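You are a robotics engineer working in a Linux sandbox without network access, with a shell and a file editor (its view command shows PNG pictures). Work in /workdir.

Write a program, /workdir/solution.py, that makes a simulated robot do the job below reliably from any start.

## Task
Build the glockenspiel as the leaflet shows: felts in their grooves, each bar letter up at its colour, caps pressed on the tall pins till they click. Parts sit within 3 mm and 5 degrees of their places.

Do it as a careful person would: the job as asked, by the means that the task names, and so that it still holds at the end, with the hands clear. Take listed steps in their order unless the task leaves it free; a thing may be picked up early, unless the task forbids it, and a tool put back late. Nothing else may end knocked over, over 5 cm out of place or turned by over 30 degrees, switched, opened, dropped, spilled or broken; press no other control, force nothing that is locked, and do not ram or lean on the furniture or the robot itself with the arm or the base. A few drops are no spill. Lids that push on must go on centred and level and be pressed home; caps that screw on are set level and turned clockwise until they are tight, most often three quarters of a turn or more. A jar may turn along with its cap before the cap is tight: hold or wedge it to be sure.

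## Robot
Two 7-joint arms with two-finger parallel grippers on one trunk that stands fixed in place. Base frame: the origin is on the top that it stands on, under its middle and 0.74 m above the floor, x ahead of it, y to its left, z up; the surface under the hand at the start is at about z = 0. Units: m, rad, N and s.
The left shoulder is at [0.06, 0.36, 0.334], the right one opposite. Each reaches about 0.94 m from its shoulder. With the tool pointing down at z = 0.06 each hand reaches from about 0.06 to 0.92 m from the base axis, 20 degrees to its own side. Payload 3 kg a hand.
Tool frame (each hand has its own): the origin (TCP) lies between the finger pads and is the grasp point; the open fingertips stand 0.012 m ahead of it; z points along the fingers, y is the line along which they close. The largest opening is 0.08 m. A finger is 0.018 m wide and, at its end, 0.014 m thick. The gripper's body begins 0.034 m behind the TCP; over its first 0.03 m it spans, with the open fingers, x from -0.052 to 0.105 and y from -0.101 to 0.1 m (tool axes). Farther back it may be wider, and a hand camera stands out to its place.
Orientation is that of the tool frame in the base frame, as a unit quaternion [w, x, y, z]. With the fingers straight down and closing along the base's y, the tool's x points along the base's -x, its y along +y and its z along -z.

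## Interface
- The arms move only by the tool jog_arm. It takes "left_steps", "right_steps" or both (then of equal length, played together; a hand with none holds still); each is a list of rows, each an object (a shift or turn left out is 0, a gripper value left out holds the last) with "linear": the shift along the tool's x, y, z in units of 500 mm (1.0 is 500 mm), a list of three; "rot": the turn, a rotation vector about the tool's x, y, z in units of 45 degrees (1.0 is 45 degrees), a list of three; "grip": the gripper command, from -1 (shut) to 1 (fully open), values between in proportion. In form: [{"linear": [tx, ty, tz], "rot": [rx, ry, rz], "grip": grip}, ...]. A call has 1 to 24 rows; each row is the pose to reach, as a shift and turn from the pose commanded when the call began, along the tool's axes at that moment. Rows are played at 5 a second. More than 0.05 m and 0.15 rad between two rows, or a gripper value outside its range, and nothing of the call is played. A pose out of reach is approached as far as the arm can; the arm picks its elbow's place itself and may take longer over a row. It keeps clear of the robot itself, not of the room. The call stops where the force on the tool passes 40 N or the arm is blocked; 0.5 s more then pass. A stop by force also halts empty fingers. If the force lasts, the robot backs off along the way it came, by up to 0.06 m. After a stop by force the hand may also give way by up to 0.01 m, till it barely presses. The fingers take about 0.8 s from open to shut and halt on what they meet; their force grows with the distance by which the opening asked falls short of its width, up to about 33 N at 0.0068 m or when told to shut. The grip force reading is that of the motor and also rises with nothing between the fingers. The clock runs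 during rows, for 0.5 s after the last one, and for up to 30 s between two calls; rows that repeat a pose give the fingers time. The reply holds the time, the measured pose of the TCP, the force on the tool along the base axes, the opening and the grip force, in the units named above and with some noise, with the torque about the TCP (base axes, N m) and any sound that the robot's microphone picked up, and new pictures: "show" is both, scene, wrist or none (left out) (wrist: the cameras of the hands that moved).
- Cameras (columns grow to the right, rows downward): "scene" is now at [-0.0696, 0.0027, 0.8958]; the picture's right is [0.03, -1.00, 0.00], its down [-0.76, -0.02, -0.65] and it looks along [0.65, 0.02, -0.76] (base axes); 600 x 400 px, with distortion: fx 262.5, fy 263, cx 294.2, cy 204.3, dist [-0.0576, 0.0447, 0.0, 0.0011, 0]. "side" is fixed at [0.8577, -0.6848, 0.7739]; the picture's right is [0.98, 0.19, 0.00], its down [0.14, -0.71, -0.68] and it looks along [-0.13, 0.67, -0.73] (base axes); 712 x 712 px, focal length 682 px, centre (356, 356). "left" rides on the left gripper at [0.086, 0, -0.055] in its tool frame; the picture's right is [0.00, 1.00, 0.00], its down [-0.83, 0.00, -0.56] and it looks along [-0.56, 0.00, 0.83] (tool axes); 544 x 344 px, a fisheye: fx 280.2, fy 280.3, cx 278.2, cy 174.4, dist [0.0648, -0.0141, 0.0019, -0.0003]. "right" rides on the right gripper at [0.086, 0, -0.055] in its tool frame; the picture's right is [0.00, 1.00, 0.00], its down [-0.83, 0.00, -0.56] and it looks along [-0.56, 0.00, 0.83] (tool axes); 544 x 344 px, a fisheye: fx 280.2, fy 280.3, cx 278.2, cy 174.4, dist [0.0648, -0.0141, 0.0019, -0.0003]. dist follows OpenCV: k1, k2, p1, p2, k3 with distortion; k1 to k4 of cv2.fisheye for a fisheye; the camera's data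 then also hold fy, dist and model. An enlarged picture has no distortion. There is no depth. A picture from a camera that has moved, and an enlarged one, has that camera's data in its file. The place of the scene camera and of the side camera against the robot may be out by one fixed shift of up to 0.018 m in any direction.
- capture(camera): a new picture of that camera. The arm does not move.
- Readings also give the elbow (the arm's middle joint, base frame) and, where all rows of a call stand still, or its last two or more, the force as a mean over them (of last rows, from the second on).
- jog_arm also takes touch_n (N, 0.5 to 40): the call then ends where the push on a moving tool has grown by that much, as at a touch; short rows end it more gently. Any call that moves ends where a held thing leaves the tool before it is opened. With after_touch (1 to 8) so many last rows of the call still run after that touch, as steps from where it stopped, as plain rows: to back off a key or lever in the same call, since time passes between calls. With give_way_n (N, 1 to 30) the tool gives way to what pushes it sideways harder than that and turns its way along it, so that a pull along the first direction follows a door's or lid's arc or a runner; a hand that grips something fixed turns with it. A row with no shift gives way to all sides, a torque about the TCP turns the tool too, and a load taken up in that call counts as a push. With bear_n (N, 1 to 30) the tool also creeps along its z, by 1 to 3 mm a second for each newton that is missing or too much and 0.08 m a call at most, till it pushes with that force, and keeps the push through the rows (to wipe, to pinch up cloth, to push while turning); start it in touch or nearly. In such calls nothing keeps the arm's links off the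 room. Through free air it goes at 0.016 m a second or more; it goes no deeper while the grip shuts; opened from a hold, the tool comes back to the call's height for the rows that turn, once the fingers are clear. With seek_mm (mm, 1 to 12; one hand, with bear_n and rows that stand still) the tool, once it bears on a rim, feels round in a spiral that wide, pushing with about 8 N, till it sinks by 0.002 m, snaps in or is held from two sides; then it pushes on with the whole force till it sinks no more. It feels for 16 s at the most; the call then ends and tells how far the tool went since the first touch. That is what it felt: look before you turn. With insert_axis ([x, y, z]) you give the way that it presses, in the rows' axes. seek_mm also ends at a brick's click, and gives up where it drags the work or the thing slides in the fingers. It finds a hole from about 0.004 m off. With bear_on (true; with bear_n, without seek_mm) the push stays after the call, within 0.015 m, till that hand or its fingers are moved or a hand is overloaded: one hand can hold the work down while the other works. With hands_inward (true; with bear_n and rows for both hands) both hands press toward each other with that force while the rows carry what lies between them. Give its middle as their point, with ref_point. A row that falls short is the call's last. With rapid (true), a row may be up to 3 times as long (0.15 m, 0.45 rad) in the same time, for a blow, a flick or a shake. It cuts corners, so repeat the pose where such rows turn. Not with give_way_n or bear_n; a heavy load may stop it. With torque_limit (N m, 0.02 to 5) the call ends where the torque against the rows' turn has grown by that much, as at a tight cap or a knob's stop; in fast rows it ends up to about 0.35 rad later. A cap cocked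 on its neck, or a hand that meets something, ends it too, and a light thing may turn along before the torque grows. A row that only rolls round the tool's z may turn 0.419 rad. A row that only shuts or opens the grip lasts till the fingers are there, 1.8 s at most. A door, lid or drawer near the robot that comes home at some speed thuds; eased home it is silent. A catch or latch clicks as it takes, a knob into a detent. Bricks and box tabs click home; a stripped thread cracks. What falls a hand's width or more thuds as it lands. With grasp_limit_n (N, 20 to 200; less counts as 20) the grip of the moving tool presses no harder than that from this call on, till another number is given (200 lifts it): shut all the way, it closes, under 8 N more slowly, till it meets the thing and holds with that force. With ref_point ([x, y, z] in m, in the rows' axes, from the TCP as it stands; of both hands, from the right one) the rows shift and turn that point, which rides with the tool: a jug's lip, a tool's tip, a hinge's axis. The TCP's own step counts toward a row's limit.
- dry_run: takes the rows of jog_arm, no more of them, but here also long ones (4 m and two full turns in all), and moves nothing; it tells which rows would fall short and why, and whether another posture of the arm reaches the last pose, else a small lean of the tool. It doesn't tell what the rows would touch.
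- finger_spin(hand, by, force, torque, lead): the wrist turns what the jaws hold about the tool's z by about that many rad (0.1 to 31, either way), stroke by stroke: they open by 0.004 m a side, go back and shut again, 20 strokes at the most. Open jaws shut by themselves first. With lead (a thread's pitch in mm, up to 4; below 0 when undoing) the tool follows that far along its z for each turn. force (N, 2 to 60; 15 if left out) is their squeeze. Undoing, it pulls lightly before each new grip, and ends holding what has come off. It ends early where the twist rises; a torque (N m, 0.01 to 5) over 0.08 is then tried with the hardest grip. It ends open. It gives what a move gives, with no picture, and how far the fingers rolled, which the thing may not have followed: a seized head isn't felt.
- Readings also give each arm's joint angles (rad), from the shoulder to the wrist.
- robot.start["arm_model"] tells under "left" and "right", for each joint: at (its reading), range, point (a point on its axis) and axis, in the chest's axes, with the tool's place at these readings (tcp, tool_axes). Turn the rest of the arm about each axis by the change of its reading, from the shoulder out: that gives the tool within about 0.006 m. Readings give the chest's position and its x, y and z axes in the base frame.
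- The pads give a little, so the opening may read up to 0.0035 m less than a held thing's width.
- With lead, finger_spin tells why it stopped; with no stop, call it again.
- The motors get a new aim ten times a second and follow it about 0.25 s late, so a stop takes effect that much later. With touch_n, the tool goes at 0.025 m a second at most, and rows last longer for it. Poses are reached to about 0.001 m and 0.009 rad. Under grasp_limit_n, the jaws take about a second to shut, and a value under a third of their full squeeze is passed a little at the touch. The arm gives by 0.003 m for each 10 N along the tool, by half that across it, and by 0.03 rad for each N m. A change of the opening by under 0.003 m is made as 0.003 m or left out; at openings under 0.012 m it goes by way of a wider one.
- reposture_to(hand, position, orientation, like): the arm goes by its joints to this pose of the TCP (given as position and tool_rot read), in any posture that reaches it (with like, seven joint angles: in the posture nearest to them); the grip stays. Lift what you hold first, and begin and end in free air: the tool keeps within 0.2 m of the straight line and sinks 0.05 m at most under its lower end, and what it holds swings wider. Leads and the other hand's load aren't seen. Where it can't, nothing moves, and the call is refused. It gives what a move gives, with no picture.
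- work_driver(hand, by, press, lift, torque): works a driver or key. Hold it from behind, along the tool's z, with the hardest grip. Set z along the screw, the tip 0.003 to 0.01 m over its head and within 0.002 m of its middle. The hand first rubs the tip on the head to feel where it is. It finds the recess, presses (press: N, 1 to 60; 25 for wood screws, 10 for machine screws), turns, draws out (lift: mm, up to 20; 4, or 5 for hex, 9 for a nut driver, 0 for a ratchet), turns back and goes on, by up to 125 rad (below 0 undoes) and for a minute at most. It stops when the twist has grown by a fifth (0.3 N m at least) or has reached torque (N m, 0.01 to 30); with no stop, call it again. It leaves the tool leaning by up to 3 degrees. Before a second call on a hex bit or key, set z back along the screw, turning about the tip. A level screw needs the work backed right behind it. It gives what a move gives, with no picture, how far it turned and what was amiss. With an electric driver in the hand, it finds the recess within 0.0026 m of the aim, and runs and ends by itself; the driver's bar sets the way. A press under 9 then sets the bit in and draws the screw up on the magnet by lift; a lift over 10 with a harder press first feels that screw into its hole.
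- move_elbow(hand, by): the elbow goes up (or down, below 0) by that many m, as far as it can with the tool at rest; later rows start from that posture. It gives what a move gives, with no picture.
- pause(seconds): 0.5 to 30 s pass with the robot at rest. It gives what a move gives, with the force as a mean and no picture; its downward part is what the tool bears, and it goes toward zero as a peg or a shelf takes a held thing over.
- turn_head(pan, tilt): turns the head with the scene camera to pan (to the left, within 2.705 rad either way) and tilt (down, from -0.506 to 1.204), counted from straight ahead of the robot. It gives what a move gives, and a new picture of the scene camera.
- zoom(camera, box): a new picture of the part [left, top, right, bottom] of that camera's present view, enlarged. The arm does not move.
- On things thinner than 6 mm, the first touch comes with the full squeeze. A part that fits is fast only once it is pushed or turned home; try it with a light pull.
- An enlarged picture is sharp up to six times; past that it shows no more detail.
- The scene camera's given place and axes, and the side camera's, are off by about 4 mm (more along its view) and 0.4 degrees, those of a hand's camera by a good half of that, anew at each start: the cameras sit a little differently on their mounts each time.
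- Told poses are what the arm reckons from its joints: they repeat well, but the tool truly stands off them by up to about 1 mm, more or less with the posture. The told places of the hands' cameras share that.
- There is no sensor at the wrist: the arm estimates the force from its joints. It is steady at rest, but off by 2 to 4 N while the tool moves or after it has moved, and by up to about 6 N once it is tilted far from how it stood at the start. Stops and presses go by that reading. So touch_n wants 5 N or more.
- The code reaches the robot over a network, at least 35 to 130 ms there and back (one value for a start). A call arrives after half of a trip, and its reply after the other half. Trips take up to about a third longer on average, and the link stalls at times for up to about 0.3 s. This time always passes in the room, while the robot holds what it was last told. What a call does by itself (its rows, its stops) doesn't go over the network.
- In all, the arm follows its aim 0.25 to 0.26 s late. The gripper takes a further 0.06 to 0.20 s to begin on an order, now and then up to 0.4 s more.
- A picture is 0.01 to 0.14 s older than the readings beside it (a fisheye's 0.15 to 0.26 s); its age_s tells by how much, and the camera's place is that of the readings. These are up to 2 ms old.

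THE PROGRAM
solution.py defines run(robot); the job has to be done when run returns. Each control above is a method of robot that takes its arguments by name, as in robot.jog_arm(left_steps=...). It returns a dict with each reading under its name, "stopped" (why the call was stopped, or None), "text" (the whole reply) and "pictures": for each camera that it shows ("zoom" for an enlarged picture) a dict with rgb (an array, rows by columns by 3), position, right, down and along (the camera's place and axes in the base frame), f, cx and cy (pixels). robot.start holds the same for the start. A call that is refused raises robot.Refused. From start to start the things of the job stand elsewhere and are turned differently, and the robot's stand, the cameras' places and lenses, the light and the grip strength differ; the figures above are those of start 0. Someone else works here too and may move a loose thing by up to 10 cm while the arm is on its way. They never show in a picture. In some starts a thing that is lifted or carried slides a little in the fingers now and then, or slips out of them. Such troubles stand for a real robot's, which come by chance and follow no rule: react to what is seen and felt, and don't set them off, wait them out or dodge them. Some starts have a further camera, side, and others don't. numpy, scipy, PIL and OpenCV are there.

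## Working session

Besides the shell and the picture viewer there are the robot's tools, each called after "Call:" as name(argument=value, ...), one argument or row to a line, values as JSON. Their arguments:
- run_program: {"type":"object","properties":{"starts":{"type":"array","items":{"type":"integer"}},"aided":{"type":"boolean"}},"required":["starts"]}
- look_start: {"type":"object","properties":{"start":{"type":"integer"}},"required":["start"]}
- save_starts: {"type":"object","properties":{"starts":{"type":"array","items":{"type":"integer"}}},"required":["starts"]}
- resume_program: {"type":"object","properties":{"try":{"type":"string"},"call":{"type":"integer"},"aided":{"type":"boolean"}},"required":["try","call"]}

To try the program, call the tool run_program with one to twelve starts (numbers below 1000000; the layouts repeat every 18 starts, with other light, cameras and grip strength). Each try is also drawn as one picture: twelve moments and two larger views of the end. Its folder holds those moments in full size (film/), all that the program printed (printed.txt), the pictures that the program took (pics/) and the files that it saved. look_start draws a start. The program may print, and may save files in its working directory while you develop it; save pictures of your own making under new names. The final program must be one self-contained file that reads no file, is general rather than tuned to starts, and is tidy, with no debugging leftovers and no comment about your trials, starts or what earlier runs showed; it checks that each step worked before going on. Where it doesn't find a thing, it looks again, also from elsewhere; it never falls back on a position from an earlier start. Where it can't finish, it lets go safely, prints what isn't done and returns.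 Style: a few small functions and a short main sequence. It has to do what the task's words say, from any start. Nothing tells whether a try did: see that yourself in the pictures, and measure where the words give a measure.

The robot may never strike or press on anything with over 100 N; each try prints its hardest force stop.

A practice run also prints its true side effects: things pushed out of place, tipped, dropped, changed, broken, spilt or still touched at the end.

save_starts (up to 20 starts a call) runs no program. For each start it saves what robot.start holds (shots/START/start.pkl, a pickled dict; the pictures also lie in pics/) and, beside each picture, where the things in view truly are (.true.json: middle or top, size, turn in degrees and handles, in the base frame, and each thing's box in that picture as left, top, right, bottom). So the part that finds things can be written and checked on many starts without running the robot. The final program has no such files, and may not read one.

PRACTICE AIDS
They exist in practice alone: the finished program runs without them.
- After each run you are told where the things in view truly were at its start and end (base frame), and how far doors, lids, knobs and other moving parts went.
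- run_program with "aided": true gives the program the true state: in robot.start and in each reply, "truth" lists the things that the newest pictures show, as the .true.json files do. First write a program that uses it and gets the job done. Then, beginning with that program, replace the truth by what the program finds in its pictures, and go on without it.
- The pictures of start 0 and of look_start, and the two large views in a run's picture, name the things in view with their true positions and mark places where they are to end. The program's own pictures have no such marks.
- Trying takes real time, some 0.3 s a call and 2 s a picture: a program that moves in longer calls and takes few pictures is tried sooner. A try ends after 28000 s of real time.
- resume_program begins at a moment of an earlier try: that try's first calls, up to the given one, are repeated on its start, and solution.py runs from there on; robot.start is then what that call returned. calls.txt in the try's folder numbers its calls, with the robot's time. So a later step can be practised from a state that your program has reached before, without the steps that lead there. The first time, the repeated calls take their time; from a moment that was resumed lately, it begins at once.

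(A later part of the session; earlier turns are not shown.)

```bash
cd /workdir && cat p2_find.py
```

```text
# ---------------------------------------------------------------- spotting things in a wide view

def chroma(log):
    return np.float32(log - log.mean(axis=-1, keepdims=True))


def grid(size, pixel):
    ticks = np.arange(-(size / 2 // pixel), size / 2 // pixel + 1) * pixel
    return np.meshgrid(ticks, ticks, indexing="ij")


def best_matches(image, model, yaws, points, count):
    """Where a model, turned by any of the yaws, correlates best with a map: (pose, score) pairs."""
    middle = ((len(model) - 1) / 2,) * 2
    image, model = np.float32(np.atleast_3d(image)), np.float32(np.atleast_3d(model))
    scores = np.array([
        sum(cv2.filter2D(image[..., k], -1, cv2.warpAffine(model[..., k], turn, model.shape[:2]), borderType=0)
            for k in range(model.shape[2]))
        for turn in (cv2.getRotationMatrix2D(middle, float(yaw), 1) for yaw in yaws)])
    best = scores.max(axis=0)
    peaks = np.argwhere(best == cv2.dilate(best, np.ones((9, 9))))
    peaks = peaks[np.argsort(-best[tuple(peaks.T)])[:count]]
    return [(pose_at(points[r, c], yaws[scores[:, r, c].argmax()]), best[r, c]) for r, c in peaks]


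def contrast_model(inside, outside):
    return inside / inside.sum() - outside / outside.sum()


def spot_frame(view):
    """The frame's rough pose: the best match of its wood, its dots and the blue round it."""
    log, seen, points = view.from_above(pose_at((0.6, 0, -TABLE_TOP)), (0.7, 0.9), 0.002)
    x, y = grid(0.42, 0.002)
    model = np.zeros(x.shape + (3,)) + BLUE
    model[within(FRAME, np.dstack([x, y]))] = WOOD
    for colour, at in zip(COLOURS, NOTE_Y):
        model[np.hypot(x, y - at) < DOT_RADIUS] = colour
    inside = within(FRAME, np.dstack([x, y]), 0.025)
    model, image = chroma(np.log(model)), chroma(log)
    model = (model - model[inside].mean(axis=0)) * inside[..., None]
    image = (image - image[seen].mean(axis=0)) * seen[..., None]
    return best_matches(image, model, range(-60, 61, 3), points, 1)[0][0]


def work_map(view, frame, height, pixel, margin=-0.004):
    """The table round the frame from above, at a height over the tray, and where it is seen."""
    log, seen, points = view.from_above(frame @ pose_at((0, 0, TRAY_TOP + height)), (0.56, 1.04), pixel)
    eye, rays = place(inv(frame), view.camera[:3, 3]), place(inv(frame), points)
    on_table = eye + (rays - eye) * (eye[2] - TABLE_TOP) / (eye[2] - rays[..., 2:])
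    return log, seen & within(TABLE, on_table, margin), points


def fixtures():
    """The tray, its rails and brackets, and the frame with its grooves and pins, as (pose, size) of their tops."""
    tops = [((np.mean(TRAY[:2]), 0, TRAY_TOP), np.diff(TRAY)[::2], 0), ((0, 0, 0), np.diff(FRAME)[::2], 0)]
    for a, b in product((-1, 1), repeat=2):
        tops.append(((0.008, a * RACK_Y + b * RAIL_Y, TRAY_TOP + RAIL_HEIGHT), (0.21, 0.008), 0))
        tops.append(((a * 0.0615, b * 0.156, TRAY_TOP + BRACKET_HEIGHT), (0.035, 0.035), 0))
    for side, height in ((-1, TALL_PIN), (1, SHORT_PIN)):
        tops.append(((side * GROOVE_X, 0, GROOVE_WALL + 0.0015), (0.017, 0.298), side * GROOVE_SLANT))
        tops += [((side * x, y, height), (0.006, 0.006), 0) for x, y in zip(PIN_X, NOTE_Y)]
    return [(pose_at(middle, yaw), np.r_[size, 0]) for middle, size, yaw in tops]


FIXTURES = fixtures()


def ground(arm, points, loose=()):
    """The height of what stands under the points: the table, a fixture, a fitted part or one of the loose ones."""
    local = place(inv(arm.frame), points)
    heights = np.full(local.shape[:-1], TABLE_TOP)
    for pose, size in (*FIXTURES, *((part.seat, part.size) for part in arm.fitted), *loose):
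        x, y, _ = np.moveaxis(np.abs((local - pose[:3, 3]) @ pose[:3, :3]) - size / 2, -1, 0)
        heights = np.where((x < 0.001) & (y < 0.001), np.maximum(heights, pose[2, 3] + size[2] / 2), heights)
    return arm.frame[2, 3] + heights


def along_ray(view, pose, height):
    """The pose, slid along the camera's line of sight to a height."""
    ray = pose[:3, 3] - view.camera[:3, 3]
    return pose_at(ray * (height - pose[2, 3]) / ray[2]) @ pose


def onto_frame(view, frame, pose, rise):
    """The pose as it would be at this rise over the frame if it is seen against the frame."""
    lifted = along_ray(view, pose, frame[2, 3] + rise)
    return lifted if within(FRAME, place(inv(frame), lifted[:3, 3])) else pose


def spot_felts(view, frame):
    """Poses of long red strips, each with how clearly it shows."""
    log, seen, points = work_map(view, frame, FELT[2] / 2, 0.002)
    redness = np.clip(log @ (1, -2, 1), 0.1, 0.6) * seen
    x, y = np.abs(grid(0.34, 0.002))
    inside = (x < FELT[0] / 2) & (y < FELT[1] / 2)
    model = contrast_model(inside, (x < FELT[0] / 2 + 0.02) & (y < 0.018) & ~inside)
    for pose, match in best_matches(redness, model, np.arange(0, 180, 2), points, 12):
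        if match > 0.25:
            pose, score, _ = fit([view], felt_outline, onto_frame(view, frame, pose, FELT[2] / 2),
                                 (0.01, 0.005, 0.001, 0, 0, 2), (0.015, 0.01, 0.005, 0.003, 0.002))
            mark([view], 'felt', pose, score); say('  match', float(match))  #D
            if score > 0.35:
                yield pose, score


def spot_bars(view, frame, note):
    """Poses of grey strips that may be this note's bar, either side up, each with how well it fits."""
    log, seen, points = work_map(view, frame, RAIL_HEIGHT + BARS[note][2] / 2, 0.002)
    greyness = np.clip(1.8 - np.abs(log @ (1, 0, -1) - 0.11) / 0.15, 0, 1) * seen
    x, y = np.abs(grid(0.22, 0.002))
    inside = (x < BARS[note][0] / 2) & (y < BARS[note][1] / 2)
    around = (x < BARS[note][0] / 2 + 0.02) & (y < BARS[note][1] / 2 + 0.008) & ~inside
    model = contrast_model(inside & (np.hypot(x, y) > STICKER_RADIUS), around)
    starts = [pose @ pose_at(roll=roll) for pose, match in best_matches(greyness, model, np.arange(0, 180, 5), points, 20)
              for roll in (0, 180) if match > 0.15]
    return fit_bars(view, frame, note, starts)


def spot_stickers(view, frame, note):
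    """The same from the sticker's hue, for a bar that lies on other grey things."""
    log, seen, points = work_map(view, frame, RAIL_HEIGHT + BARS[note][2] / 2, 0.002)
    hue = hue_step(COLOURS[note], STEEL)
    alike = np.clip(1 - norm(chroma(log - np.log(STEEL)) - hue, axis=-1) / norm(hue), 0, 1) * seen
    radius = np.hypot(*grid(0.04, 0.002))
    model = contrast_model(radius < STICKER_RADIUS, (radius > 0.012) & (radius < 0.018))
    return fit_bars(view, frame, note, [pose @ pose_at(yaw=yaw) for pose, _ in best_matches(alike, model, [0], points, 6)
                                        for yaw in range(0, 180, 10)])


def fit_bars(view, frame, note, starts):
    found = []
    for start in starts:
        bar, score, _ = fit([view], bar_outline(note), onto_frame(view, frame, start, BAR_TOP),
                            (0.01, 0.004, 0.004, 0, 0, 3), (0.01, 0.006, 0.003, 0.002))
        score *= face_match(view, bar, note)
        if score > 0.2:
            mark([view], f'bar{note}', bar, score)  #D
            found.append((bar, score))
    return found


def face_match(view, bar, note):
    """From 0 to 1: how well the middle of a bar shows the hue of a note's sticker, or none if it is the underside."""
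    side = np.sign(place(inv(bar), view.camera[:3, 3])[2])
    log, _, _ = view.from_above(bar @ pose_at((0, 0, side * BARS[note][2] / 2)), (0.04, 0.04), 0.001)
    x, y = grid(0.04, 0.001)
    radius = np.hypot(x, y)
    step = chroma(log[radius < 0.008].mean(axis=0) - log[(radius > 0.012) & (abs(y) < 0.008)].mean(axis=0))
    hue = hue_step(COLOURS[note], STEEL)
    if side < 0:
        return 0.8 * np.clip(1.5 - norm(step) / 0.08, 0, 1)
    return max(0, step @ hue / norm(hue) / max(norm(step), 0.08))


def fit_fallen(views, wide, guess, part):
    """The pose and score of a strip that may lean and lie on any side, from its rough pose in a wide view."""
    def fitted(start, reaches):
        pose, score, _ = fit(views, part.fallen_outline, start, (0.006, 0.005, 0.005, 15, 4, 3), reaches)
        return pose, score

    def best(fits, count):
        return sorted(fits, key=lambda pair: -pair[1])[:count]

    ends = [[along_ray(wide, guess @ pose_at((side * part.size[0] / 2, 0, 0)), guess[2, 3] + rise)[:3, 3]
             for rise in np.arange(-0.036, 0.05, 0.012)] for side in (-1, 1)]
    starts = [pose_at((a + b) / 2, heading(b - a), np.degrees(np.arcsin((a - b)[2] / norm(a - b))), roll)
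              for a, b in product(*ends) if abs(a[2] - b[2]) < 0.35 * part.size[0] for roll in (0, 50, -50)]
    rough = best([fitted(start, (0.006, 0.004, 0.002)) for start in starts], 6)
    return best([fitted(pose @ pose_at(roll=roll), (0.004, 0.003, 0.002, 0.001))
                 for pose, _ in rough for roll in range(0, part.symmetry, 45)], 48)


def darkness(log, most=np.inf):
    """How much darker than all round it each place of a 1 mm map is. Strips and shadows don't count."""
    light = cv2.GaussianBlur(log.max(axis=-1), (0, 0), 1)
    x, y = grid(0.046, 0.001)
    strokes = [np.uint8((np.abs(x * np.sin(turn) - y * np.cos(turn)) < 0.0007) & (np.hypot(x, y) < 0.0225))
               for turn in np.arange(8) * np.pi / 8]
    around = np.min([cv2.morphologyEx(light, cv2.MORPH_CLOSE, stroke) for stroke in strokes], axis=0)
    return cv2.GaussianBlur(np.minimum(around - light, most), (0, 0), 3.5)


def over_tall_pin(frame, pose, margin):
    x, y, _ = place(inv(frame), pose[:3, 3])
    return np.hypot(x + PIN_X, y - NOTE_Y).min() < margin


def spot_caps(view, frame):
    """Places of small dark things that are not on the pins, each with how clearly it shows."""
    log, seen, points = work_map(view, frame, CAP_RADIUS / 2, 0.001, margin=0.02)
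    light = cv2.GaussianBlur(log.max(axis=-1), (0, 0), 2.5)
    dark = np.minimum(darkness(log), np.percentile(light[seen], 75) - light - 0.45) * seen
    found = []
    for pose, match in best_matches(dark, np.ones((1, 1)), [0], points, 50):
        pose = onto_frame(view, frame, pose, BAR_TOP + CAP_RADIUS)
        if match > 0.3 and within(TABLE, place(inv(frame), pose[:3, 3]), 0.01) and not over_tall_pin(frame, pose, 0.011):
            found.append((pose, match))
            mark([view], 'cap', pose, match) if match > 0.5 else 0  #D
    return found


def pinpoint(arm, views, guess):
    """The point near the guess that is a dark spot in all the views and at a cap's height over the ground."""
    best = []
    for level in arm.frame[2, 3] + np.array([TABLE_TOP, TRAY_TOP, 0, BAR_TOP - 0.002]):
        maps = [view.from_above(pose_at((*guess[:2, 3], level + 0.0075)), (0.09, 0.09), 0.001) for view in views]
        points = maps[0][2]
        rests = cv2.dilate(np.uint8(np.abs(level - ground(arm, points)) < 0.003), np.ones((7, 7)))
        dark = np.min([darkness(log, 0.6) * seen for log, seen, _ in maps], axis=0) * rests
        dark -= 8 * norm(points - guess[:3, 3], axis=-1)
        best.append((dark.max(), points.reshape(-1, 3)[dark.argmax()]))
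    say('  pinpoint', round(max(b[0] for b in best), 2))  #D
    return max(best, key=lambda pair: pair[0])[1]


def lies(cap):
    return abs(cap[2, 2]) < 0.7


def fit_cap(views, point):
    """The pose and score of the cap near a point. Only its height tells which end of a standing one is up."""
    def fitted(start, reaches):
        spread = (0.0005, 0.004, 0.004, 20, 2, 0) if lies(start) else (0.004, 0.004, 0.002, 2, 2, 0)
        cap = fit(views, cap_outline, start, spread, reaches)[0]
        score = np.mean([fit([view], cap_outline, cap, (0.0004,) * 3 + (2, 2, 0), reaches[-2:])[1] for view in views])
        return cap, score - (0 if lies(cap) else 100 * max(0, abs(cap[2, 3] - point[2] - 0.0006) - 0.0006))

    fits = [fitted(pose_at(point + (x, y, 0), yaw, pitch), (0.004, 0.003, 0.002, 0.001, 0.0005))
            for x, y in ((0, 0), (0.005, 0), (-0.005, 0), (0, 0.005), (0, -0.005))
            for yaw, pitch in ((0, 0), (0, 90), (45, 90), (90, 90), (135, 90))]
    fits += [fitted(cap @ pose_at(roll=180), (0.002, 0.002, 0.001, 0.0005)) for cap, _ in fits]
    cap, score = max(fits, key=lambda pair: pair[1])
    say('  axis', round(heading(cap[:3, 2])), round(cap[2, 2], 2), 'next', round(max([0] + [s for p, s in fits if p[:3, 2] @ cap[:3, 2] < 0.7]), 2))  #D
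    return cap, score


def clutter(views, frame, middle):
    """The points round a pose, a little above it, near which all the views show sharp edges."""
    busy = True
    for view in views:
        log, seen, points = view.from_above(raised(middle, 0.005), (0.08, 0.08), 0.0005)
        sharp = norm(np.dstack(np.gradient(cv2.GaussianBlur(log, (0, 0), 1.2), axis=(0, 1))), axis=2) > 0.17
        busy &= (cv2.dilate(np.uint8(sharp), np.ones((9, 9))) > 0) | ~seen
    beside = norm(points - middle[:3, 3], axis=-1) > 0.013
    return points[busy & beside & within(TABLE, place(inv(frame), points), -0.006)]
```

```bash
cd /workdir && sed -n 1,330p p3_job.py
```

```text
# ---------------------------------------------------------------- looking for things

def find_frame(arm):
    for x, y in ((0.58, 0.04), (0.66, 0.15), (0.52, -0.05)):
        arm.travel(pose_at((x, y * arm.side, 0.28), pitch=12), opening=0.08)
        view = arm.look()
        frame, score, _ = fit([view], frame_outline, spot_frame(view), (0.01, 0.01, 0, 0, 0, 3), (0.008, 0.006, 0.004, 0.002))
        mark([view], 'frame', frame, score)  #D
        if score > 0.48:
            return frame
    raise Stuck("the frame was not found")


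def calibrate(arm):
    """Looks at the frame from several sides to learn its exact pose and how the camera sits."""
    frame, views = find_frame(arm), []
    for x, y, z, yaw, pitch in ((0, 0, 0.13, 0, 25), (0, -0.03, 0.09, -90, 0), (0, 0.03, 0.09, 90, 0),
                                (0.02, -0.08, 0.09, 0, 0), (0.02, 0.08, 0.09, 0, 0)):
        arm.travel(arm.leaned(frame @ pose_at((x, y * arm.side, z), yaw * arm.side, pitch)))
        views.append(arm.look(NEAR_BOX))
    frame, score, change = fit(views, frame_outline, frame, (0.005, 0.005, 0.0005, 0, 0, 2),
                               (0.005, 0.005, 0.003, 0.002, 0.001, 0.0006), (0.003,) * 3 + (0.4,) * 3)
    mark(views, 'frame', frame, score); say('mount', fd(change))  #D
    if score < 0.4:
        raise Stuck("the frame could not be measured")
    arm.frame, arm.mount = frame, nudged(arm.mount, change)


def follow_frame(arm):
    """Takes another look at the frame, in case the tray has been shifted."""
    arm.travel(arm.leaned(arm.frame @ pose_at((0, 0, 0.13), pitch=25)), opening=0.08)
    view, covered = arm.look(NEAR_BOX), sum(isinstance(part, Bar) for part in arm.fitted)
    frame, score, _ = fit([view], lambda eye: frame_outline(eye, covered), arm.frame,
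                          (0.003, 0.003, 0, 0, 0, 1), (0.005, 0.003, 0.002, 0.001, 0.0006))
    mark([view], 'frame', frame, score); say('  frame shift', fd(difference(arm.frame, frame)))  #D
    if score > 0.4 and not is_near(frame, arm.frame, (0.0007, 0.0007, 1, 1, 1, 0.3)):
        arm.frame, arm.other.frame = frame, arm.other.frame @ inv(arm.frame) @ frame


def locate(arm, part, lost_at):
    """Looks for a part from one viewpoint after another, first at likely spots only. Returns the arm and the pose."""
    viewpoints = [(eye, x, y * eye.side) for x, y in (part.viewpoint, (-0.04, 0.25), (0.1, 0.3), (0.05, 0.05))
                  for eye in (arm, arm.other)]
    if lost_at is not None:
        x, y, _ = place(inv(arm.frame), lost_at[:3, 3])
        viewpoints.insert(0, (arm if arm.overreach(lost_at) < OVERREACH else arm.other, max(x - 0.02, -0.04), y))
    for least, (eye, x, y) in product((0.45, 0), viewpoints):
        eye.travel(eye.leaned(eye.frame @ pose_at((x, y, 0.22), pitch=8)), opening=0.08)
        view = eye.look()
        spots = sorted(part.spot(eye, view), key=lambda spot: -spot[1])
        for guess in [pose for pose, rank in spots if rank > least and eye.overreach(pose) < OVERREACH][:3]:
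            pose = part.measure(eye, guess, view)
            if pose is not None:
                return eye, pose
    raise Stuck(f"{part.name} was not found")


def lengthwise(pose):
    """The pose of a long thing, turned end for end if its x points to the right or back to the robot."""
    return pose if pose[0, 0] + pose[1, 0] > 0 else pose @ pose_at(yaw=180)


def is_near(pose, seat, limits):
    """Whether a long thing is off its seat by less than the limits (m, degrees) on all six counts."""
    change = difference(seat, pose if pose[:3, 0] @ seat[:3, 0] > 0 else pose @ pose_at(yaw=180))
    return np.all(np.abs(np.r_[change[:3], np.degrees(change[3:])]) < limits)


def in_line(pose, other):
    """Whether two long things lie along the same line."""
    x, y, z = np.abs(place(inv(other), pose[:3, 3]))
    return x < 0.05 and y < 0.007 and z < 0.012 and abs(pose[:3, 0] @ other[:3, 0]) > 0.998


# ---------------------------------------------------------------- handling things

def needed_lift(arm, hand, width, opening, loose=(), floor=-1):
    """How far the hand has to be raised to keep its fingers and its body off the ground."""
    out = np.linspace(width / 2, opening / 2 + FINGER_THICKNESS + 0.001, 7)
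    fingers = [(y, -FINGERTIP - 0.0008) for y in out] + [(out[-1] + 0.004, 0), (out[-1] + 0.009, 0.01), (out[-1] + 0.014, 0.02)]
    fingers = [(x, side * y, z) for x in np.linspace(-0.01, 0.01, 5) for y, z in fingers for side in (-1, 1)]
    body = [(x, y, PALM - 0.001) for x in np.linspace(-0.025, 0.025, 8) for y in np.linspace(-0.103, 0.103, 27)]
    camera = [(x, y, PALM + 0.011) for x in np.linspace(-0.105, 0.052, 19) for y in np.linspace(-0.03, 0.03, 7)]
    points = place(hand, fingers + body + camera)
    return max(0, np.max(np.maximum(ground(arm, points, loose), floor) - points[:, 2]))


def grasp(arm, hand, narrowest, widest, slack=0.004):
    """Comes in to the pose, feeling for anything in the way, and shuts the fingers on something of this width."""
    arm.failed_grasps.append(hand)
    if not arm.go(hand, step=0.005, rest=1, touch_n=7):
        if difference(hand, arm.pose)[2] > slack:
            arm.go(arm.pose @ pose_at((0, 0, 0.02)))
            raise Missed("the fingers met something on their way")
        arm.go(arm.pose @ pose_at((0, 0, 0.001)))
    arm.squeeze(narrowest, widest)
    arm.failed_grasps.clear()


def put_back(arm, height=TRAVEL_HEIGHT + 0.02):
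    """Sets down what the hand holds at the place that was chosen for it, feeling for the ground."""
    arm.travel(raised(arm.way_back, height + (arm.frame - arm.way_back)[2, 3]), rest=0, height=height)
    arm.go(arm.way_back, step=0.004, rest=1, touch_n=6)
    arm.grip(max(arm.opening + 0.012, 0.028))


def hand_over(giver, part, held, roll):
    """Passes a strip that is held the wrong side up to the other hand, which then holds it upright."""
    taker, hold = giver.other, part.other_hold(held)
    meeting = pose_at((0.03, 0, 0.15))
    giver.travel(giver.frame @ meeting @ pose_at(roll=-giver.side * roll / 2) @ inv(held), height=0.15)
    hand = taker.frame @ meeting @ pose_at(roll=giver.side * roll / 2) @ hold
    taker.parked = False
    taker.go(hand @ pose_at((0, 0, 0.12)), hand @ pose_at((0, 0, 0.04)), opening=part.size[1] + 0.018, rest=1)
    grasp(taker, hand, part.size[1], part.size[1])
    taker.way_back = part.rest_for(taker, inv(hold))
    giver.grip(giver.opening + 0.018)
    giver.go(giver.pose @ pose_at((0, 0, 0.12)))
    taker.squeeze(part.size[1], part.size[1])


# ---------------------------------------------------------------- the parts

class Part:
    """A part can spot itself in a wide view, measure its pose from close by, tell whether it is
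    home, and make one move toward home, which returns the pose where it should lie afterwards."""

    def __init__(self, name, seat):
        self.name, self.seat, self.false_spots, self.neighbours = name, seat, [], {}

    def doubts(self, pose):
        """How often it was looked for at about this place in vain."""
        return sum(norm((pose - false)[:3, 3]) < 0.012 for false in self.false_spots)


class Strip(Part):
    """What felts and bars have in common: however they lie or lean, they can be measured and taken."""

    def is_new(self, arm, pose):
        return not any(in_line(pose, arm.frame @ part.seat) for part in arm.fitted if type(part) is type(self))

    def is_buried(self, arm, pose):
        axis = place(pose, np.linspace(-0.5, 0.5, 9)[:, None] * self.size * (1, 0, 0))
        return np.median(ground(arm, axis) - axis[:, 2]) > 0.002

    def spot(self, arm, view):
        found = []
        ranked = [(lengthwise(pose), score * 0.5 ** self.doubts(pose)) for pose, score in self.candidates(arm, view)]
        for pose, rank in sorted(ranked, key=lambda spot: -spot[1]):
            if self.is_new(arm, pose) and not any(in_line(pose, other) for other, _ in found):
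                found.append((pose, rank))
        return found

    def look_across(self, arm, guess):
        views, middle = [], arm.middle_yaw(guess)
        for turn in (90 * arm.side, -90 * arm.side):
            yaw = middle + np.clip(wrap(angles(guess)[0] - middle, 180) + turn, 10 - WRIST_TURN, WRIST_TURN - 10)
            arm.travel(arm.leaned(pose_at(guess[:3, 3], yaw) @ pose_at((-0.03, 0, 0.1))), opening=0.08)
            views.append(arm.look(self.box))
        return views

    def measure_fallen(self, arm, views, wide, guess):
        fits = [(pose, score * self.likeness(views, pose)) for pose, score in fit_fallen(views, wide, guess, self)
                if self.is_new(arm, pose) and not self.is_buried(arm, pose)]
        pose, score = max(fits, key=lambda pair: pair[1], default=(guess, 0))
        mark(views, 'f' + self.tag, pose, score)  #D
        if score > 0.5 and self.is_itself(views, pose):
            return lengthwise(pose)
        self.false_spots.append(guess)

    def in_the_way(self, arm, strip):
        return [(inv(arm.frame) @ pose, size) for pose, size in self.neighbours.values() if not in_line(pose, strip)]

    def off_hold(self, along):
        """How far a place along the strip is from the nearest one by which it can be fitted."""
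        return np.abs(along - np.array(self.holds)).min()

    def plan_grasp(self, arm, strip, loose):
        """The cost, hand's pose and opening of the grasp that gets the best grip and touches nothing else."""
        (yaw, pitch, roll), plans = angles(strip), []
        section = np.array(list(product((0,), (-0.5, 0.5), (-0.5, 0.5)))) * self.size
        wanted = FINGERTIP - self.hold_height + self.size[2] / 2 - 0.0005
        holds = {*self.holds, *np.negative(self.holds), *np.linspace(-1, 1, 14) * (self.size[0] / 2 - 0.013)}
        for along, turn, lean in product(holds, (0, 180), {0, round(wrap(roll, 90)), -5, 5, -12, 12}):
            middle = pose_at(place(strip, (along, 0, 0)), yaw, pitch, np.clip(lean, -18, 18)) @ pose_at(yaw=turn)
            if not arm.can_turn_to(middle):
                continue
            middle = arm.leaned(middle)
            corners = section @ strip[:3, :3].T @ middle[:3, :3]
            _, width, height = np.ptp(corners, axis=0)
            lowest_touch = min(corners[np.argmax(corners @ (0, side, 0.5)), 2] for side in (-1, 1))
            depth = min(height / 2 - 0.0003, 0.008) if abs(wrap(roll, self.symmetry)) > 8 else FINGERTIP - self.hold_height
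            hand = middle @ pose_at((0, 0, FINGERTIP - depth))
            forward = along * np.cos(np.radians(turn))
            awkward = (2 * (self.off_hold(forward) > 0.001) + abs(forward - self.holds[0]) / 0.04 + turn / 90
                       + abs(wrap(lean - roll, 90)) / 10 + max(0, arm.overreach(hand) - OVERREACH) / 0.01)
            for margin in (0.016, 0.007):
                lift = max(0, needed_lift(arm, hand, width, width + margin, loose) - 0.001)
                overlap = depth + lowest_touch - lift
                cost = max(0, wanted - overlap) / 0.001 + 20 * (overlap < 0.0025) + 10 * arm.failures(hand) - margin / 0.01
                plans.append((cost + awkward, raised(hand, lift), width + margin))
                plans[-1] += ((turn, round(along * 1000), lean, round(float(lift) * 1000, 1), round(float(overlap) * 1000, 1), margin),)  #D
        say('  plan', *[(round(float(c), 2), fmt(h), k) for c, h, o, k in sorted(plans, key=lambda plan: plan[0])[:1]])  #D
        return min(plans, key=lambda plan: plan[0])[:3]

    def nudge(self, arm, strip, loose):
        """Pushes a strip that has no room beside it along its length or, if it is blocked, swings its end out."""
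        level, plans = pose_at(strip[:3, 3], *angles(strip)[:2]), []
        for way, distance in product((-1, 1), (0.035, 0.055, 0.075)):
            then = self.plan_grasp(arm, level @ pose_at((way * distance, 0, 0)) @ inv(level) @ strip, loose)[0]
            for turn, aside in product(range(0, 360, 90), (0, -0.007, 0.007)):
                ends = [place(level, (way * (at - self.size[0] / 2), aside, FINGERTIP - 0.0005)) for at in (-0.024, distance - 0.012)]
                path = [arm.leaned(pose_at(at, angles(level)[0] + turn)) for at in np.linspace(*ends, 4)]
                lift = max(needed_lift(arm, hand, 0, 0, loose) for hand in path)
                cost = (then + distance / 0.02 + lift / 0.0005 + abs(aside) / 0.007 + 10 * arm.failures(path[0])
                        + max(0, arm.overreach(path[0]) - OVERREACH) / 0.01)
                if arm.can_turn_to(path[0]):
                    plans.append((cost, raised(path[0], lift), raised(path[-1], lift)))
        cost, start, end = min(plans, key=lambda plan: plan[0])
        say('  nudge', float(cost), start, end)  #D
        arm.travel(raised(start, 0.035), opening=0, rest=1)
        if not arm.go(start, step=0.005, touch_n=7):
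            arm.failed_grasps.append(start)
        elif not arm.go(end, step=0.005, touch_n=7):
            arm.failed_grasps.append(start)
            along = (end - start)[:3, 3] / norm((end - start)[:3, 3])
            outward = level[:3, 1] * np.sign(level[:3, 1] @ (start - arm.frame)[:3, 3])
            arm.go(pose_at(0.002 * along + 0.025 * outward) @ arm.pose, step=0.005, touch_n=10)
        arm.go(raised(arm.pose, 0.02))
        raise Missed("there was no room for the fingers, so it was pushed along")

    def rest_for(self, arm, held, lean=0):
        """The hand's pose that sets the held strip down at a free place, on this arm's side only if it belongs there."""
        free = arm.free_place if self.seat[1, 3] * arm.side > 0 else pose_at(FREE_PLACE, 90)
        rest = arm.frame @ raised(free, self.size[2] / 2 - 0.002)
        hands = [arm.leaned(rest @ pose_at(yaw=turn, roll=lean) @ inv(held)) for turn in (0, 180)]
        return hands[0] if arm.can_turn_to(hands[0]) else hands[1]

    def move(self, arm, strip):
        """Fits a strip that comes up squarely, turns over one that is the wrong side up, sets down any other."""
        loose = self.in_the_way(arm, strip)
        cost, hand, opening = self.plan_grasp(arm, strip, loose)
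        if cost > 12:
            self.nudge(arm, strip, loose)
        arm.travel(raised(hand, 0.035), opening=opening, rest=1)
        grasp(arm, hand, min(self.size), norm(self.size[1:]))
        seen = inv(hand) @ strip
        yaw, pitch, seen_roll = angles(seen)
        rolls = [roll for roll in (0, 90, 180, -90) if abs(self.size[1 + roll % 180 // 90] - 0.0018 - arm.opening) < 0.0018]
        roll = wrap(min(rolls, key=lambda roll: abs(wrap(roll - seen_roll)), default=seen_roll), self.symmetry)
        held = pose_at(seen[:3, 3] * (1, 0, 1), yaw, pitch)
        say('  held', seen, 'w', arm.opening, 'roll', float(roll))  #D
        self.note_place(arm, strip)
        arm.way_back = self.rest_for(arm, held, np.clip(-roll, -20, 20) if abs(roll) < 0.4 * self.symmetry else 0)
        if rolls and abs(wrap(seen_roll, 90)) < 10 and abs(pitch) < 4 and self.off_hold(-held[0, 3]) < 0.005:
            if abs(roll) == self.symmetry / 2:
                hand_over(arm, self, lengthwise(held), abs(roll))
            elif roll == 0 and arm.overreach(arm.frame @ self.seat) < OVERREACH and self.fit_in(arm, held):
                return arm.frame @ self.seat


class Felt(Strip):
    size, symmetry, viewpoint, box = FELT, 180, (0.06, 0.02), None
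    holds, hold_height, fallen_outline = (-0.072, -0.036, -0.108, 0), 0.012, staticmethod(fallen_felt_outline)
    tag = 'felt'  #D

    def __init__(self, side):
        super().__init__("the near felt" if side < 0 else "the far felt",
                         pose_at((side * GROOVE_X, 0, FELT[2] / 2), 90 + side * GROOVE_SLANT))

    def candidates(self, arm, view):
        """The felt that is nearest to the frame is in the way of the other, so it comes first."""
        felts = list(spot_felts(view, arm.frame))
        self.neighbours = dict(enumerate((felt, FELT) for felt, score in felts if score > 0.85 and felt[2, 3] < arm.frame[2, 3] - 0.015))
        return [(felt, min(score, 0.7) - norm((felt - arm.frame)[:2, 3])) for felt, score in felts]

    def likeness(self, views, felt):
        return 1

    def is_itself(self, views, felt):
        return True

    def measure(self, arm, guess, wide=None):
        views = self.look_across(arm, guess)
        felt, score, _ = fit(views, felt_outline, pose_at(guess[:3, 3], angles(guess)[0]),
                             (0.005, 0.005, 0.005, 0, 2, 2), (0.008, 0.005, 0.003, 0.002, 0.001))
        mark(views, 'felt', felt, score)  #D
        if score > 0.72 or score > 0.55 and self.is_home(arm, felt):
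            return felt
        return self.measure_fallen(arm, views, wide or views[0], guess)

    def is_home(self, arm, felt):
        say('  off seat', fd(difference(arm.frame @ self.seat, lengthwise(felt))))  #D
        return is_near(felt, arm.frame @ self.seat, (0.003, 0.0015, 0.0025, 5, 0.7, 0.7))

    def note_place(self, arm, felt):
        pass

    def other_hold(self, held):
        return pose_at((-self.holds[0], 0, self.hold_height), yaw=180)

    def in_hand(self, arm, guess):
        view = arm.look(NEAR_BOX)
        felt, score, _ = fit([view], lambda eye: felt_outline(eye, GRIPPED_FELT_WIDTH), view.hand @ guess,
                             (0, 0.0003, 0.0007, 0, 0.5, 0.3), (0.006, 0.004, 0.002, 0.001, 0.0006))
        mark([view], 'felt', felt, score); say('  in hand', inv(view.hand) @ felt)  #D
        if score < 0.5 or not is_near(inv(view.hand) @ felt, pose_at(guess[:3, 3]), (0.008, 0.001, 0.004, 1, 2, 1)):
            raise Missed("it does not lie in the fingers as it should")
        return inv(view.hand) @ felt

    def tuck(self, arm, seat, held):
        """Dips one lower edge into the groove, slides it into the groove's corner and rolls it upright."""
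        foot = pose_at((0, 0, -FELT[2] / 2))
        above, dipped, *path = (seat @ foot @ pose_at(np.array(mm) / 1000, roll=roll) @ inv(held @ foot) for *mm, roll in (
            (2.2, 2.2, 14, 8), (2.2, 2.2, 2.8, 8), (-2.2, -2.0, 2.8, 8), (-1.5, -1.0, 0.5, 3), (0, 0, -2, 0)))
        arm.go(raised(seat @ inv(held), 0.02), above, dipped, step=0.004, rest=1, touch_n=7)
        if arm.pose[2, 3] < dipped[2, 3] + 0.0045:
            arm.go(*path, step=0.0015, rest=2)
        say('  depth', 1000 * (arm.pose[2, 3] - path[-1][2, 3]))  #D
        return arm.pose[2, 3] < path[-1][2, 3] + 0.0035

    def fit_in(self, arm, held):
        seat, held = arm.frame @ self.seat @ pose_at(yaw=90 + 90 * arm.side), lengthwise(held)
        arm.travel(raised(seat @ inv(held), 0.042))
        held = self.in_hand(arm, held)
        if not self.tuck(arm, seat, held):
            return False
        arm.go(seat @ inv(held))
```

```bash
cd /workdir && sed -n 331,640p p3_job.py; cat build.py dbg.py ed.py tr.py
```

```text
        arm.grip(0.018)
        return True


class Bar(Strip):
    symmetry, viewpoint, box = 360, (-0.01, RACK_Y), NEAR_BOX
    holds, hold_height = (0, -0.01, 0.01, -0.02, 0.02), 0.0093

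    def __init__(self, note):
        super().__init__(f"bar {NOTES[note]}", pose_at((0, NOTE_Y[note], FELT[2] + BARS[note][2] / 2)))
        self.note, self.size = note, BARS[note]
        self.outline, self.fallen_outline = bar_outline(note), bar_outline(note, fallen=True)
        self.tag = f'bar{note}'  #D

    def candidates(self, arm, view):
        self.neighbours.update({note: (bar, BARS[note]) for note in range(self.note + 1, self.note // 4 * 4 + 4)
                                for bar, score in spot_bars(view, arm.frame, note) if score > 0.7 and bar[2, 2] > 0})
        return [(bar, score * 0.8 ** any(in_line(bar, other) for other, _ in self.neighbours.values()))
                for bar, score in spot_bars(view, arm.frame, self.note) + spot_stickers(view, arm.frame, self.note)]

    def likeness(self, views, bar):
        broadside = max(views, key=lambda view: abs(place(inv(bar), view.camera[:3, 3])[2]))
        return face_match(broadside, bar, self.note)

    def is_itself(self, views, bar):
        """Whether no other note's length, holes and colour fit this bar better."""
        scores = []
        for rival in map(Bar, range(8)):
            pose, score, _ = fit(views, rival.fallen_outline, bar, (0.005, 0.002, 0.002, 2, 2, 1), (0.006, 0.004, 0.002, 0.001))
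            scores.append(score * rival.likeness(views, pose))
        say('  rivals', np.round(scores, 2))  #D
        return scores[self.note] > 0.95 * max(scores)

    def measure(self, arm, guess, wide=None):
        """Looks along the bar and makes sure by its holes, length and colour that it is this one."""
        level = pose_at(guess[:3, 3], angles(lengthwise(guess))[0])
        hand = raised(level, self.hold_height + 0.055)
        arm.travel(arm.leaned(hand if arm.can_turn_to(hand) else hand @ pose_at(yaw=180)), opening=0.04)
        view = arm.look(NEAR_BOX)
        fits = []
        for note, roll in product(range(8), (0, 180)):
            bar, score, _ = fit([view], bar_outline(note), level @ pose_at(roll=roll),
                                (0.005, 0.005, 0.004, 1, 1, 2), (0.008, 0.005, 0.003, 0.001, 0.0006))
            fits.append((score * face_match(view, bar, note), note, bar))
        score, _, bar = max((entry for entry in fits if entry[1] == self.note), key=lambda entry: entry[0])
        best = max(entry[0] for entry in fits)
        mark([view], self.tag, bar, score); say('  scores', np.round([f[0] for f in fits[::2]], 2), np.round([f[0] for f in fits[1::2]], 2))  #D
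        if self.is_new(arm, bar) and (score > max(0.62, 0.93 * best) or score > 0.5 and self.is_home(arm, bar)):
            return bar
        if best < 0.7:
            return self.measure_fallen(arm, self.look_across(arm, level), wide or view, level)
        self.false_spots.append(guess)

    def is_home(self, arm, bar):
        say('  off seat', fd(difference(arm.frame @ self.seat, lengthwise(bar))))  #D
        return is_near(bar, arm.frame @ self.seat, (0.002, 0.002, 0.003, 4, 2.5, 3))

    def note_place(self, arm, bar):
        """The place on the rails where a bar lay properly is free from now on."""
        slot = pose_at((place(inv(arm.frame), bar[:3, 3])[0], RACK_Y * arm.side, TRAY_TOP + RAIL_HEIGHT), 90)
        if is_near(bar, arm.frame @ slot, (0.01, 0.001, 0.007, 5, 5, 5)):
            arm.free_place = slot

    def other_hold(self, held):
        return pose_at((-held[0, 3] + (0.024 if held[0, 3] > 0.004 else -0.024), 0, self.hold_height - 0.001))

    def in_hand(self, arm, guess):
        view = arm.look(NEAR_BOX)
        bar, score, _ = fit([view], self.outline, view.hand @ guess, (0.004, 0.0005, 0.002, 1, 2, 1), (0.005, 0.003, 0.001, 0.0006))
        mark([view], self.tag, bar, score); say('  in hand', inv(view.hand) @ bar)  #D
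        if score < 0.5:
            raise Missed("it does not lie in the fingers as it should")
        return inv(view.hand) @ bar

    def fit_in(self, arm, held):
        """Lowers the bar over its pins until the fingertips are just above its neighbour."""
        seat = arm.frame @ self.seat
        for _ in range(3):
            arm.travel(raised(seat @ inv(held), 0.028))
            held = self.in_hand(arm, held)
            above = raised(seat @ inv(held), 0.024)
            low = raised(above, seat[2, 3] + self.size[2] / 2 + FINGERTIP + 0.0005 - above[2, 3])
            arm.go(above, above, low, step=0.003, rest=1, touch_n=6)
            if arm.pose[2, 3] < low[2, 3] + 0.002:
                arm.grip(0.03)
                return True
        return False


def bench(arm):
    """The place between the emptied rails where this arm stands caps up, turned to keep the wrist off the leaflet."""
    return arm.frame @ pose_at((0, RACK_Y * arm.side, TRAY_TOP), -60 * arm.side)


def foot_of(arm, cap):
    """The level pose under a cap, with x toward its closed end if it lies on its side."""
    if lies(cap):
        return pose_at(cap[:3, 3] - (0, 0, CAP_RADIUS), heading(cap[:3, 2]))
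    return pose_at(cap[:3, 3] - (0, 0, CAP_HEIGHT / 2), angles(bench(arm))[0])


def plan_cap_grasp(arm, views, cap):
    """The hand's pose and opening that take the cap most squarely and touch nothing else."""
    foot, plans = foot_of(arm, cap), []
    others = clutter(views, arm.frame, foot)
    for turn in range(0, 360, 15):
        sin, cos = np.abs([np.sin(np.radians(turn)), np.cos(np.radians(turn))])
        opening = 0.007 + (2 * CAP_RADIUS * cos + CAP_HEIGHT * sin if lies(cap) else 2 * CAP_RADIUS)
        for shift in (0, -0.003, 0.003, -0.006, 0.006):
            hand = arm.leaned(foot @ pose_at(yaw=turn) @ pose_at((shift, 0, 0.013 if lies(cap) else 0.0175)))
            if arm.can_turn_to(hand) and arm.can_turn_to(bench(arm) @ inv(foot) @ hand):
                lift = needed_lift(arm, hand, 2 * CAP_RADIUS, opening, floor=foot[2, 3])
                x, y, _ = np.abs(place(inv(hand), others)).T
                touched = np.sum((x < FINGER_WIDTH / 2) & (np.abs(y - (opening + FINGER_THICKNESS) / 2) < FINGER_THICKNESS / 2))
                cost = (lift / 0.001 + touched / 60 + abs(shift) / 0.004 + abs(angles(hand)[0]) / 200 + 4 * arm.failures(hand)
                        + lies(cap) * (abs(wrap(turn, 90)) / 10 + sin / 2))
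                plans.append((cost, raised(hand, lift), opening))
                plans[-1] += ((turn, shift, round(lift * 1000, 1), int(touched)),)  #D
    say('  plan', *[(round(float(c), 2), fmt(h), k) for c, h, o, k in sorted(plans, key=lambda plan: plan[0])[:1]])  #D
    return min(plans, key=lambda plan: plan[0])[1:3]


class Cap(Part):
    size, viewpoint = np.array([2 * CAP_RADIUS, 2 * CAP_RADIUS, CAP_HEIGHT]), (0.07, 0.3)

    def __init__(self, note):
        super().__init__(f"the cap of {NOTES[note]}", pose_at((-PIN_X[note], NOTE_Y[note], CAP_SEAT)))
        self.views, self.clicked = None, False

    def spot(self, arm, view):
        """Any loose cap will do. One at the bench is in the way, so it comes first."""
        for pose, match in spot_caps(view, arm.frame):
            doubts = self.doubts(pose) + arm.failures_near(pose) / 2
            on_frame = within(FRAME, place(inv(arm.frame), pose[:3, 3]), 0.02)
            yield pose, (norm((pose - bench(arm))[:3, 3]) < 0.035) + match * 0.4 ** on_frame * 0.7 ** doubts

    def is_on_pin(self, arm, cap):
        return norm((cap - arm.frame @ self.seat)[:2, 3]) < 0.003

    def look_closely(self, arm, guess, twist):
        """Takes two views of a place, from the side that is turned away from the frame and the tray's edge."""
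        local = place(inv(arm.frame), guess[:3, 3])
        in_the_open = self.is_on_pin(arm, guess) or within(TRAY, local, -0.02) and not within(FRAME, local, 0.04)
        toward = twist + (0 if in_the_open else np.clip(wrap(heading(-local) * arm.side + 90) - 90, -140, 0))
        first, second = (arm.leaned(pose_at(guess[:3, 3] + (0, 0, 0.06), (toward + turn) * arm.side)) for turn in (35, -35))
        arm.travel(first, opening=0.04)
        self.views = [arm.look(CAP_BOX)]
        arm.go(second, rest=3)
        self.views.append(arm.look(CAP_BOX))
        return [view.brightness() for view in self.views]

    def measure(self, arm, guess, wide=None):
        """Measures the cap near the guess, from other sides if the first views leave a doubt."""
        for twist in (0, 30, 60):
            grey = self.look_closely(arm, guess, twist)
            if self.is_on_pin(arm, guess):
                cap, score, _ = fit(grey, cap_outline, guess, (0.001, 0.001, 0.004, 2, 2, 0), (0.005, 0.003, 0.002, 0.001))
                mark(self.views, 'cap', cap, score)  #D
                if score > 0.45:
                    return cap
                continue
            cap, score = fit_cap(grey, pinpoint(arm, self.views, guess))
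            mark(self.views, 'cap', cap, score); say('  local', np.round(place(inv(arm.frame), cap[:3, 3]) * 1000, 1))  #D
            if score < 0.45 or over_tall_pin(arm.frame, cap, 0.005):
                break
            if score > 0.6 - twist / 1000:
                return cap
        self.false_spots.append(guess)

    def is_home(self, arm, cap):
        say('  cap off', np.round(1000 * place(inv(arm.frame @ self.seat), cap[:3, 3]), 1)) if self.is_on_pin(arm, cap) else 0  #D
        return self.clicked and norm((cap - arm.frame @ self.seat)[:3, 3]) < 0.002

    def tip(self, arm, cap):
        """Gives a cap at the bench most of a quarter turn, closed end upward, and lets it settle."""
        hand = foot_of(arm, cap) @ pose_at((0.0045, 0, 0.0157), pitch=45)
        arm.way_back = bench(arm) @ pose_at((0, 0, 0.0172), pitch=-30)
        arm.go(raised(hand, 0.04), raised(hand, 0.015), opening=0.022, rest=1)
        grasp(arm, hand, 2 * CAP_RADIUS, 2 * CAP_RADIUS)
        arm.go(raised(hand, 0.012), raised(arm.way_back, 0.01), step=0.01)
        arm.go(arm.way_back, step=0.003, rest=1, touch_n=6)
        arm.grip(0.022)

    def shove(self, arm, cap):
        """Pushes a lying cap along its axis toward the bench, with an edge of the fingertips. Returns where it should be."""
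        foot = foot_of(arm, cap)
        foot = foot @ pose_at(yaw=180 * (place(inv(foot), bench(arm)[:3, 3])[0] < 0))
        edge = pose_at(pitch=30) @ pose_at((-FINGER_WIDTH / 2, 0, FINGERTIP), yaw=180 * (not arm.can_turn_to(foot)))
        start, end = (foot @ pose_at((x, 0, 0.0115)) @ edge for x in (-0.012, 0.032))
        arm.failed_grasps.append(foot)
        arm.travel(raised(start, 0.015 + needed_lift(arm, start, 0, 0)), opening=0, rest=1)
        if not arm.go(start, step=0.004, rest=1, touch_n=7):
            arm.go(raised(arm.pose, 0.001))
        arm.go(end, step=0.004, touch_n=9)
        return arm.pose @ inv(edge) @ pose_at((0.01, 0, -0.0045))

    def in_hand(self, arm, guess):
        view = arm.look(NEAR_BOX)
        cap, score, _ = fit([view.brightness()], cap_outline, view.hand @ guess, (0.002, 0.0003, 0.001, 0, 3, 0), (0.004, 0.002, 0.001, 0.0005))
        mark([view], 'cap', cap, score); say('  in hand', inv(view.hand) @ cap, guess)  #D
        return inv(view.hand) @ cap if score > 0.42 else None

    def press(self, arm, held):
        """Sets the held cap on its pin and presses it home. False if it didn't go on."""
        over = raised(arm.frame @ self.seat, TALL_PIN + CAP_HEIGHT / 2 - CAP_SEAT)
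        arm.travel(raised(over @ inv(held), 0.006))
        held = self.in_hand(arm, held)
        if held is None:
            return False
        clicks, width, arm.load = arm.clicks, arm.load, 0
        arm.go(raised(over @ inv(held), 0.004), raised(over @ inv(held), -0.006), step=0.002, rest=1, touch_n=6)
        say('  depth', 1000 * place(inv(over), (arm.pose @ held)[:3, 3]))  #D
        arm.play([arm.pose] * 10, bear_n=30, seek_mm=3)
        say('  depth', 1000 * place(inv(over), (arm.pose @ held)[:3, 3]))  #D
        self.clicked = arm.clicks > clicks
        if self.clicked or (arm.pose @ held)[2, 3] < over[2, 3] - 0.005:
            return True
        arm.load = width
        return False

    def push_home(self, arm, cap):
        """Pushes on a cap that sits on its pin, with the shut fingertips."""
        top = pose_at(cap[:3, 3] + (0, 0, CAP_HEIGHT / 2 + FINGERTIP))
        arm.travel(raised(top, 0.006), opening=0)
        clicks = arm.clicks
        arm.go(raised(top, -0.025), step=0.0015, touch_n=37)
        self.clicked = self.clicked or arm.clicks > clicks

    def move(self, arm, cap):
        """Presses a standing cap on; tips one that lies ready at the bench; brings any other there."""
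        foot, at_bench = foot_of(arm, cap), raised(bench(arm), CAP_RADIUS)
        if self.is_on_pin(arm, cap):
            self.push_home(arm, cap)
            return arm.frame @ self.seat
        if cap[2, 2] < 0.7 and norm((cap - at_bench)[:3, 3]) < 0.02 and abs(angles(inv(at_bench) @ foot)[0]) < 20:
            self.tip(arm, cap)
            return at_bench
        if lies(cap) and arm.failures_near(cap) % 2:
            return self.shove(arm, cap)
        hand, opening = plan_cap_grasp(arm, self.views, cap)
        arm.way_back = raised(bench(arm) @ inv(foot) @ hand, 0.0005)
        arm.go(raised(hand, 0.05), raised(hand, 0.022), opening=opening, rest=1)
        grasp(arm, hand, 2 * CAP_RADIUS, opening - 0.0065, slack=0.006)
        squarely = cap[2, 2] > 0.7 and hand[2, 2] > 0.9999 and norm((hand - cap)[:2, 3]) < 0.001
        if squarely and self.press(arm, pose_at((0, 0, cap[2, 3] - hand[2, 3]))):
            arm.grip(0.02)
            return arm.frame @ self.seat
        way = place(inv(arm.frame), np.linspace(arm.pose[:3, 3], at_bench[:3, 3]))
        put_back(arm, TRAVEL_HEIGHT if within(FRAME, way, 0.05).any() else 0.014)
        return at_bench


# ---------------------------------------------------------------- the job

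def empty_hands(arm):
    """Sets down whatever is still held. Returns the hand's pose where it was let go, if there was anything."""
    if arm.load and arm.other.load:
        arm.other.grip(arm.other.opening + 0.018)
        arm.other.go(arm.other.pose @ pose_at((0, 0, 0.12)))
    for holder in (arm, arm.other):
        if holder.load:
            put_back(holder)
            return holder.pose


def install(owner, part, rounds=20):
    """Finds, measures and moves a part until it is seen to be home."""
    arm, expected, lost_at = owner, None, None
    say('=====', part.name)  #D
    for count in range(1, rounds + 1):
        try:
            if arm.load or arm.other.load:
                lost_at = empty_hands(arm)
            if count % 7 == 0:
                follow_frame(owner)
            pose = None if expected is None else part.measure(arm, expected)
            if pose is None:
                arm, pose = locate(owner, part, lost_at)
            if part.is_home(arm, pose):
                return arm.fitted.append(part)
            expected, lost_at = part.move(arm, pose), None
        except Missed as miss:
            print(f"{part.name}: {miss}; looking again")
            say('MISSED', miss)  #D
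            expected, lost_at = None, (owner.other if owner.parked else owner).pose
    raise Stuck(f"{part.name} could not be fitted")


def run(robot):
    left, right = Arm(robot, "left"), Arm(robot, "right")
    left.other, right.other, left.fitted = right, left, right.fitted
    steps = [(right, Felt(side)) for side in (-1, 1)]
    steps += [(right if note < 4 else left, Bar(note)) for note in range(8)]
    steps += [(right if note < 4 else left, Cap(note)) for note in reversed(range(8))]
    try:
        calibrate(left)
        calibrate(right)
        while steps:
            install(*steps[0])
            steps.pop(0)
    except (Stuck, Missed) as trouble:
        print(f"Stopped: {trouble}. Not done: {', '.join(part.name for _, part in steps)}.")
        with suppress(Missed):
            empty_hands(right)
    for arm in (left, right):
        arm.load = 0
        arm.park()
import sys,re
final=len(sys.argv)>1 and sys.argv[1]=='final'
last=sys.argv[1] if len(sys.argv)>1 and not final else None
parts=['p1_base.py']+([] if final else ['dbg.py'])+['p2_find.py','p3_job.py']+([last] if last else [])
import os
s=''.join(open(p).read() for p in parts if os.path.exists(p))
if final:
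    s=''.join(l for l in s.splitlines(True) if not l.rstrip().endswith('#D'))
else:
    s+='''

_run = run
def run(robot):
    try:
        _run(robot)
    finally:
        dump()
'''
open('solution.py','w').write(s); compile(s,'solution.py','exec'); print(len(s.splitlines()),'lines')


# ---- debugging aids
LOG = []
NOTE = []
CALLS = [0]
def fmt(T):
    return f"({T[0,3]*1000:.1f} {T[1,3]*1000:.1f} {T[2,3]*1000:.1f} | {' '.join(f'{a:.2f}' for a in angles(T))})"
def fd(d):
    return '[' + ' '.join(f'{v*1000:.2f}' for v in d[:3]) + ' | ' + ' '.join(f'{np.degrees(v):.2f}' for v in d[3:]) + ']'
def say(*a):
    s = ' '.join(fmt(x) if isinstance(x, np.ndarray) and x.shape == (4, 4) else (f'{x:.4g}' if isinstance(x, float) else str(x)) for x in a)
    NOTE.append(s)
def trace(arm, path, opening, options):
    r = arm.reading
    extra = [l for l in r['text'].split('\n') if not l.startswith(('left', 'right', 'chest', 'head', 'time_s'))]
    say('   .', r['time_s'], arm.name[0], arm.pose, 'err', fd(difference(path[-1], arm.pose)), 'w', r[arm.name + '_width'], 'E', [round(v, 2) for v in r[arm.name + '_elbow']], 'F', r[arm.name + '_ft_force'], options or '', '!! ' + ' / '.join(extra) if extra else '')
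def keep(arm, view, picture):
    view.number = len(LOG)
    LOG.append(dict(arm=arm.name, pic={k: v for k, v in picture.items() if k != 'rgb'}, mount=arm.mount.copy(), opening=arm.opening, frame=arm.frame, time=arm.reading['time_s'], fits=[]))
    say('   view', view.number, arm.name)
def mark(views, name, pose, score):
    for v in views:
        if hasattr(v, 'number') and v.number < len(LOG): LOG[v.number]['fits'].append((name, pose, score))
    say(' fit', name, [getattr(v, 'number', -1) for v in views], pose, f'{score:.2f}')
def dump():
    pickle.dump(LOG, open('log.pkl', 'wb'))
    open('trace.txt', 'w').write('\n'.join(NOTE) + '\n')

def sub(path, old, new, count=1):
    s=open(path).read()
    assert s.count(old)>=1, (path, old[:60])
    assert count!=1 or s.count(old)==1, (path, old[:60], s.count(old))
    open(path,'w').write(s.replace(old,new))
def between(path, a, b, new):
    s=open(path).read()
    i=s.index(a); j=s.index(b,i) if b else len(s)
    open(path,'w').write(s[:i]+new+s[j:])
# usage: tr.py RUN_START [part substring] : trace without plain moves and wide-view candidates
import sys,glob,re
r,_,st=sys.argv[1].partition('_')
t=open(glob.glob(f'runs/{int(r):03d}_start{st}/trace.txt')[0]).read().split('===== ')
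prev=''
moves='-m' in sys.argv
want=[a for a in sys.argv[2:] if a!='-m']
for sec in t:
    if want and not any(sec.split('\n')[0].endswith(w) for w in want): continue
    for l in sec.split('\n'):
        if l.startswith('   view') or l.startswith('  match') or re.match(r' fit cap \[\d+\].*0.00 0.00 0.00\)',l) or re.match(r' fit bar\d \[\d+\].* 0\.[0-2]\d$',l): continue
        if l.startswith('  plan') and prev.startswith('  plan') or l.startswith(('  off seat','  scores')) and not moves: continue
        prev=l
        if l.startswith('   .'):
            l=re.sub(r'( / )?(hardest press of base|stops so far)[^/]*','',l); l=re.sub(r'!! *$','',l)
            if '!!' not in l and not moves: continue
            l=re.sub(r'; the commanded pose.*','',l); l=l.replace('the force on the tool changed by as much as was asked','TOUCH').replace(' (left hand)','').replace(' (right hand)','').replace('it sank and bears again, or is held from two sides','SANK').replace('the left tool went since the first touch','went').replace('the right tool went since the first touch','went')
            l=re.sub(r'err \[(\S+ \S+ \S+) \|[^\]]*\]',r'e[\1]',l)
        print(l[:260])
```

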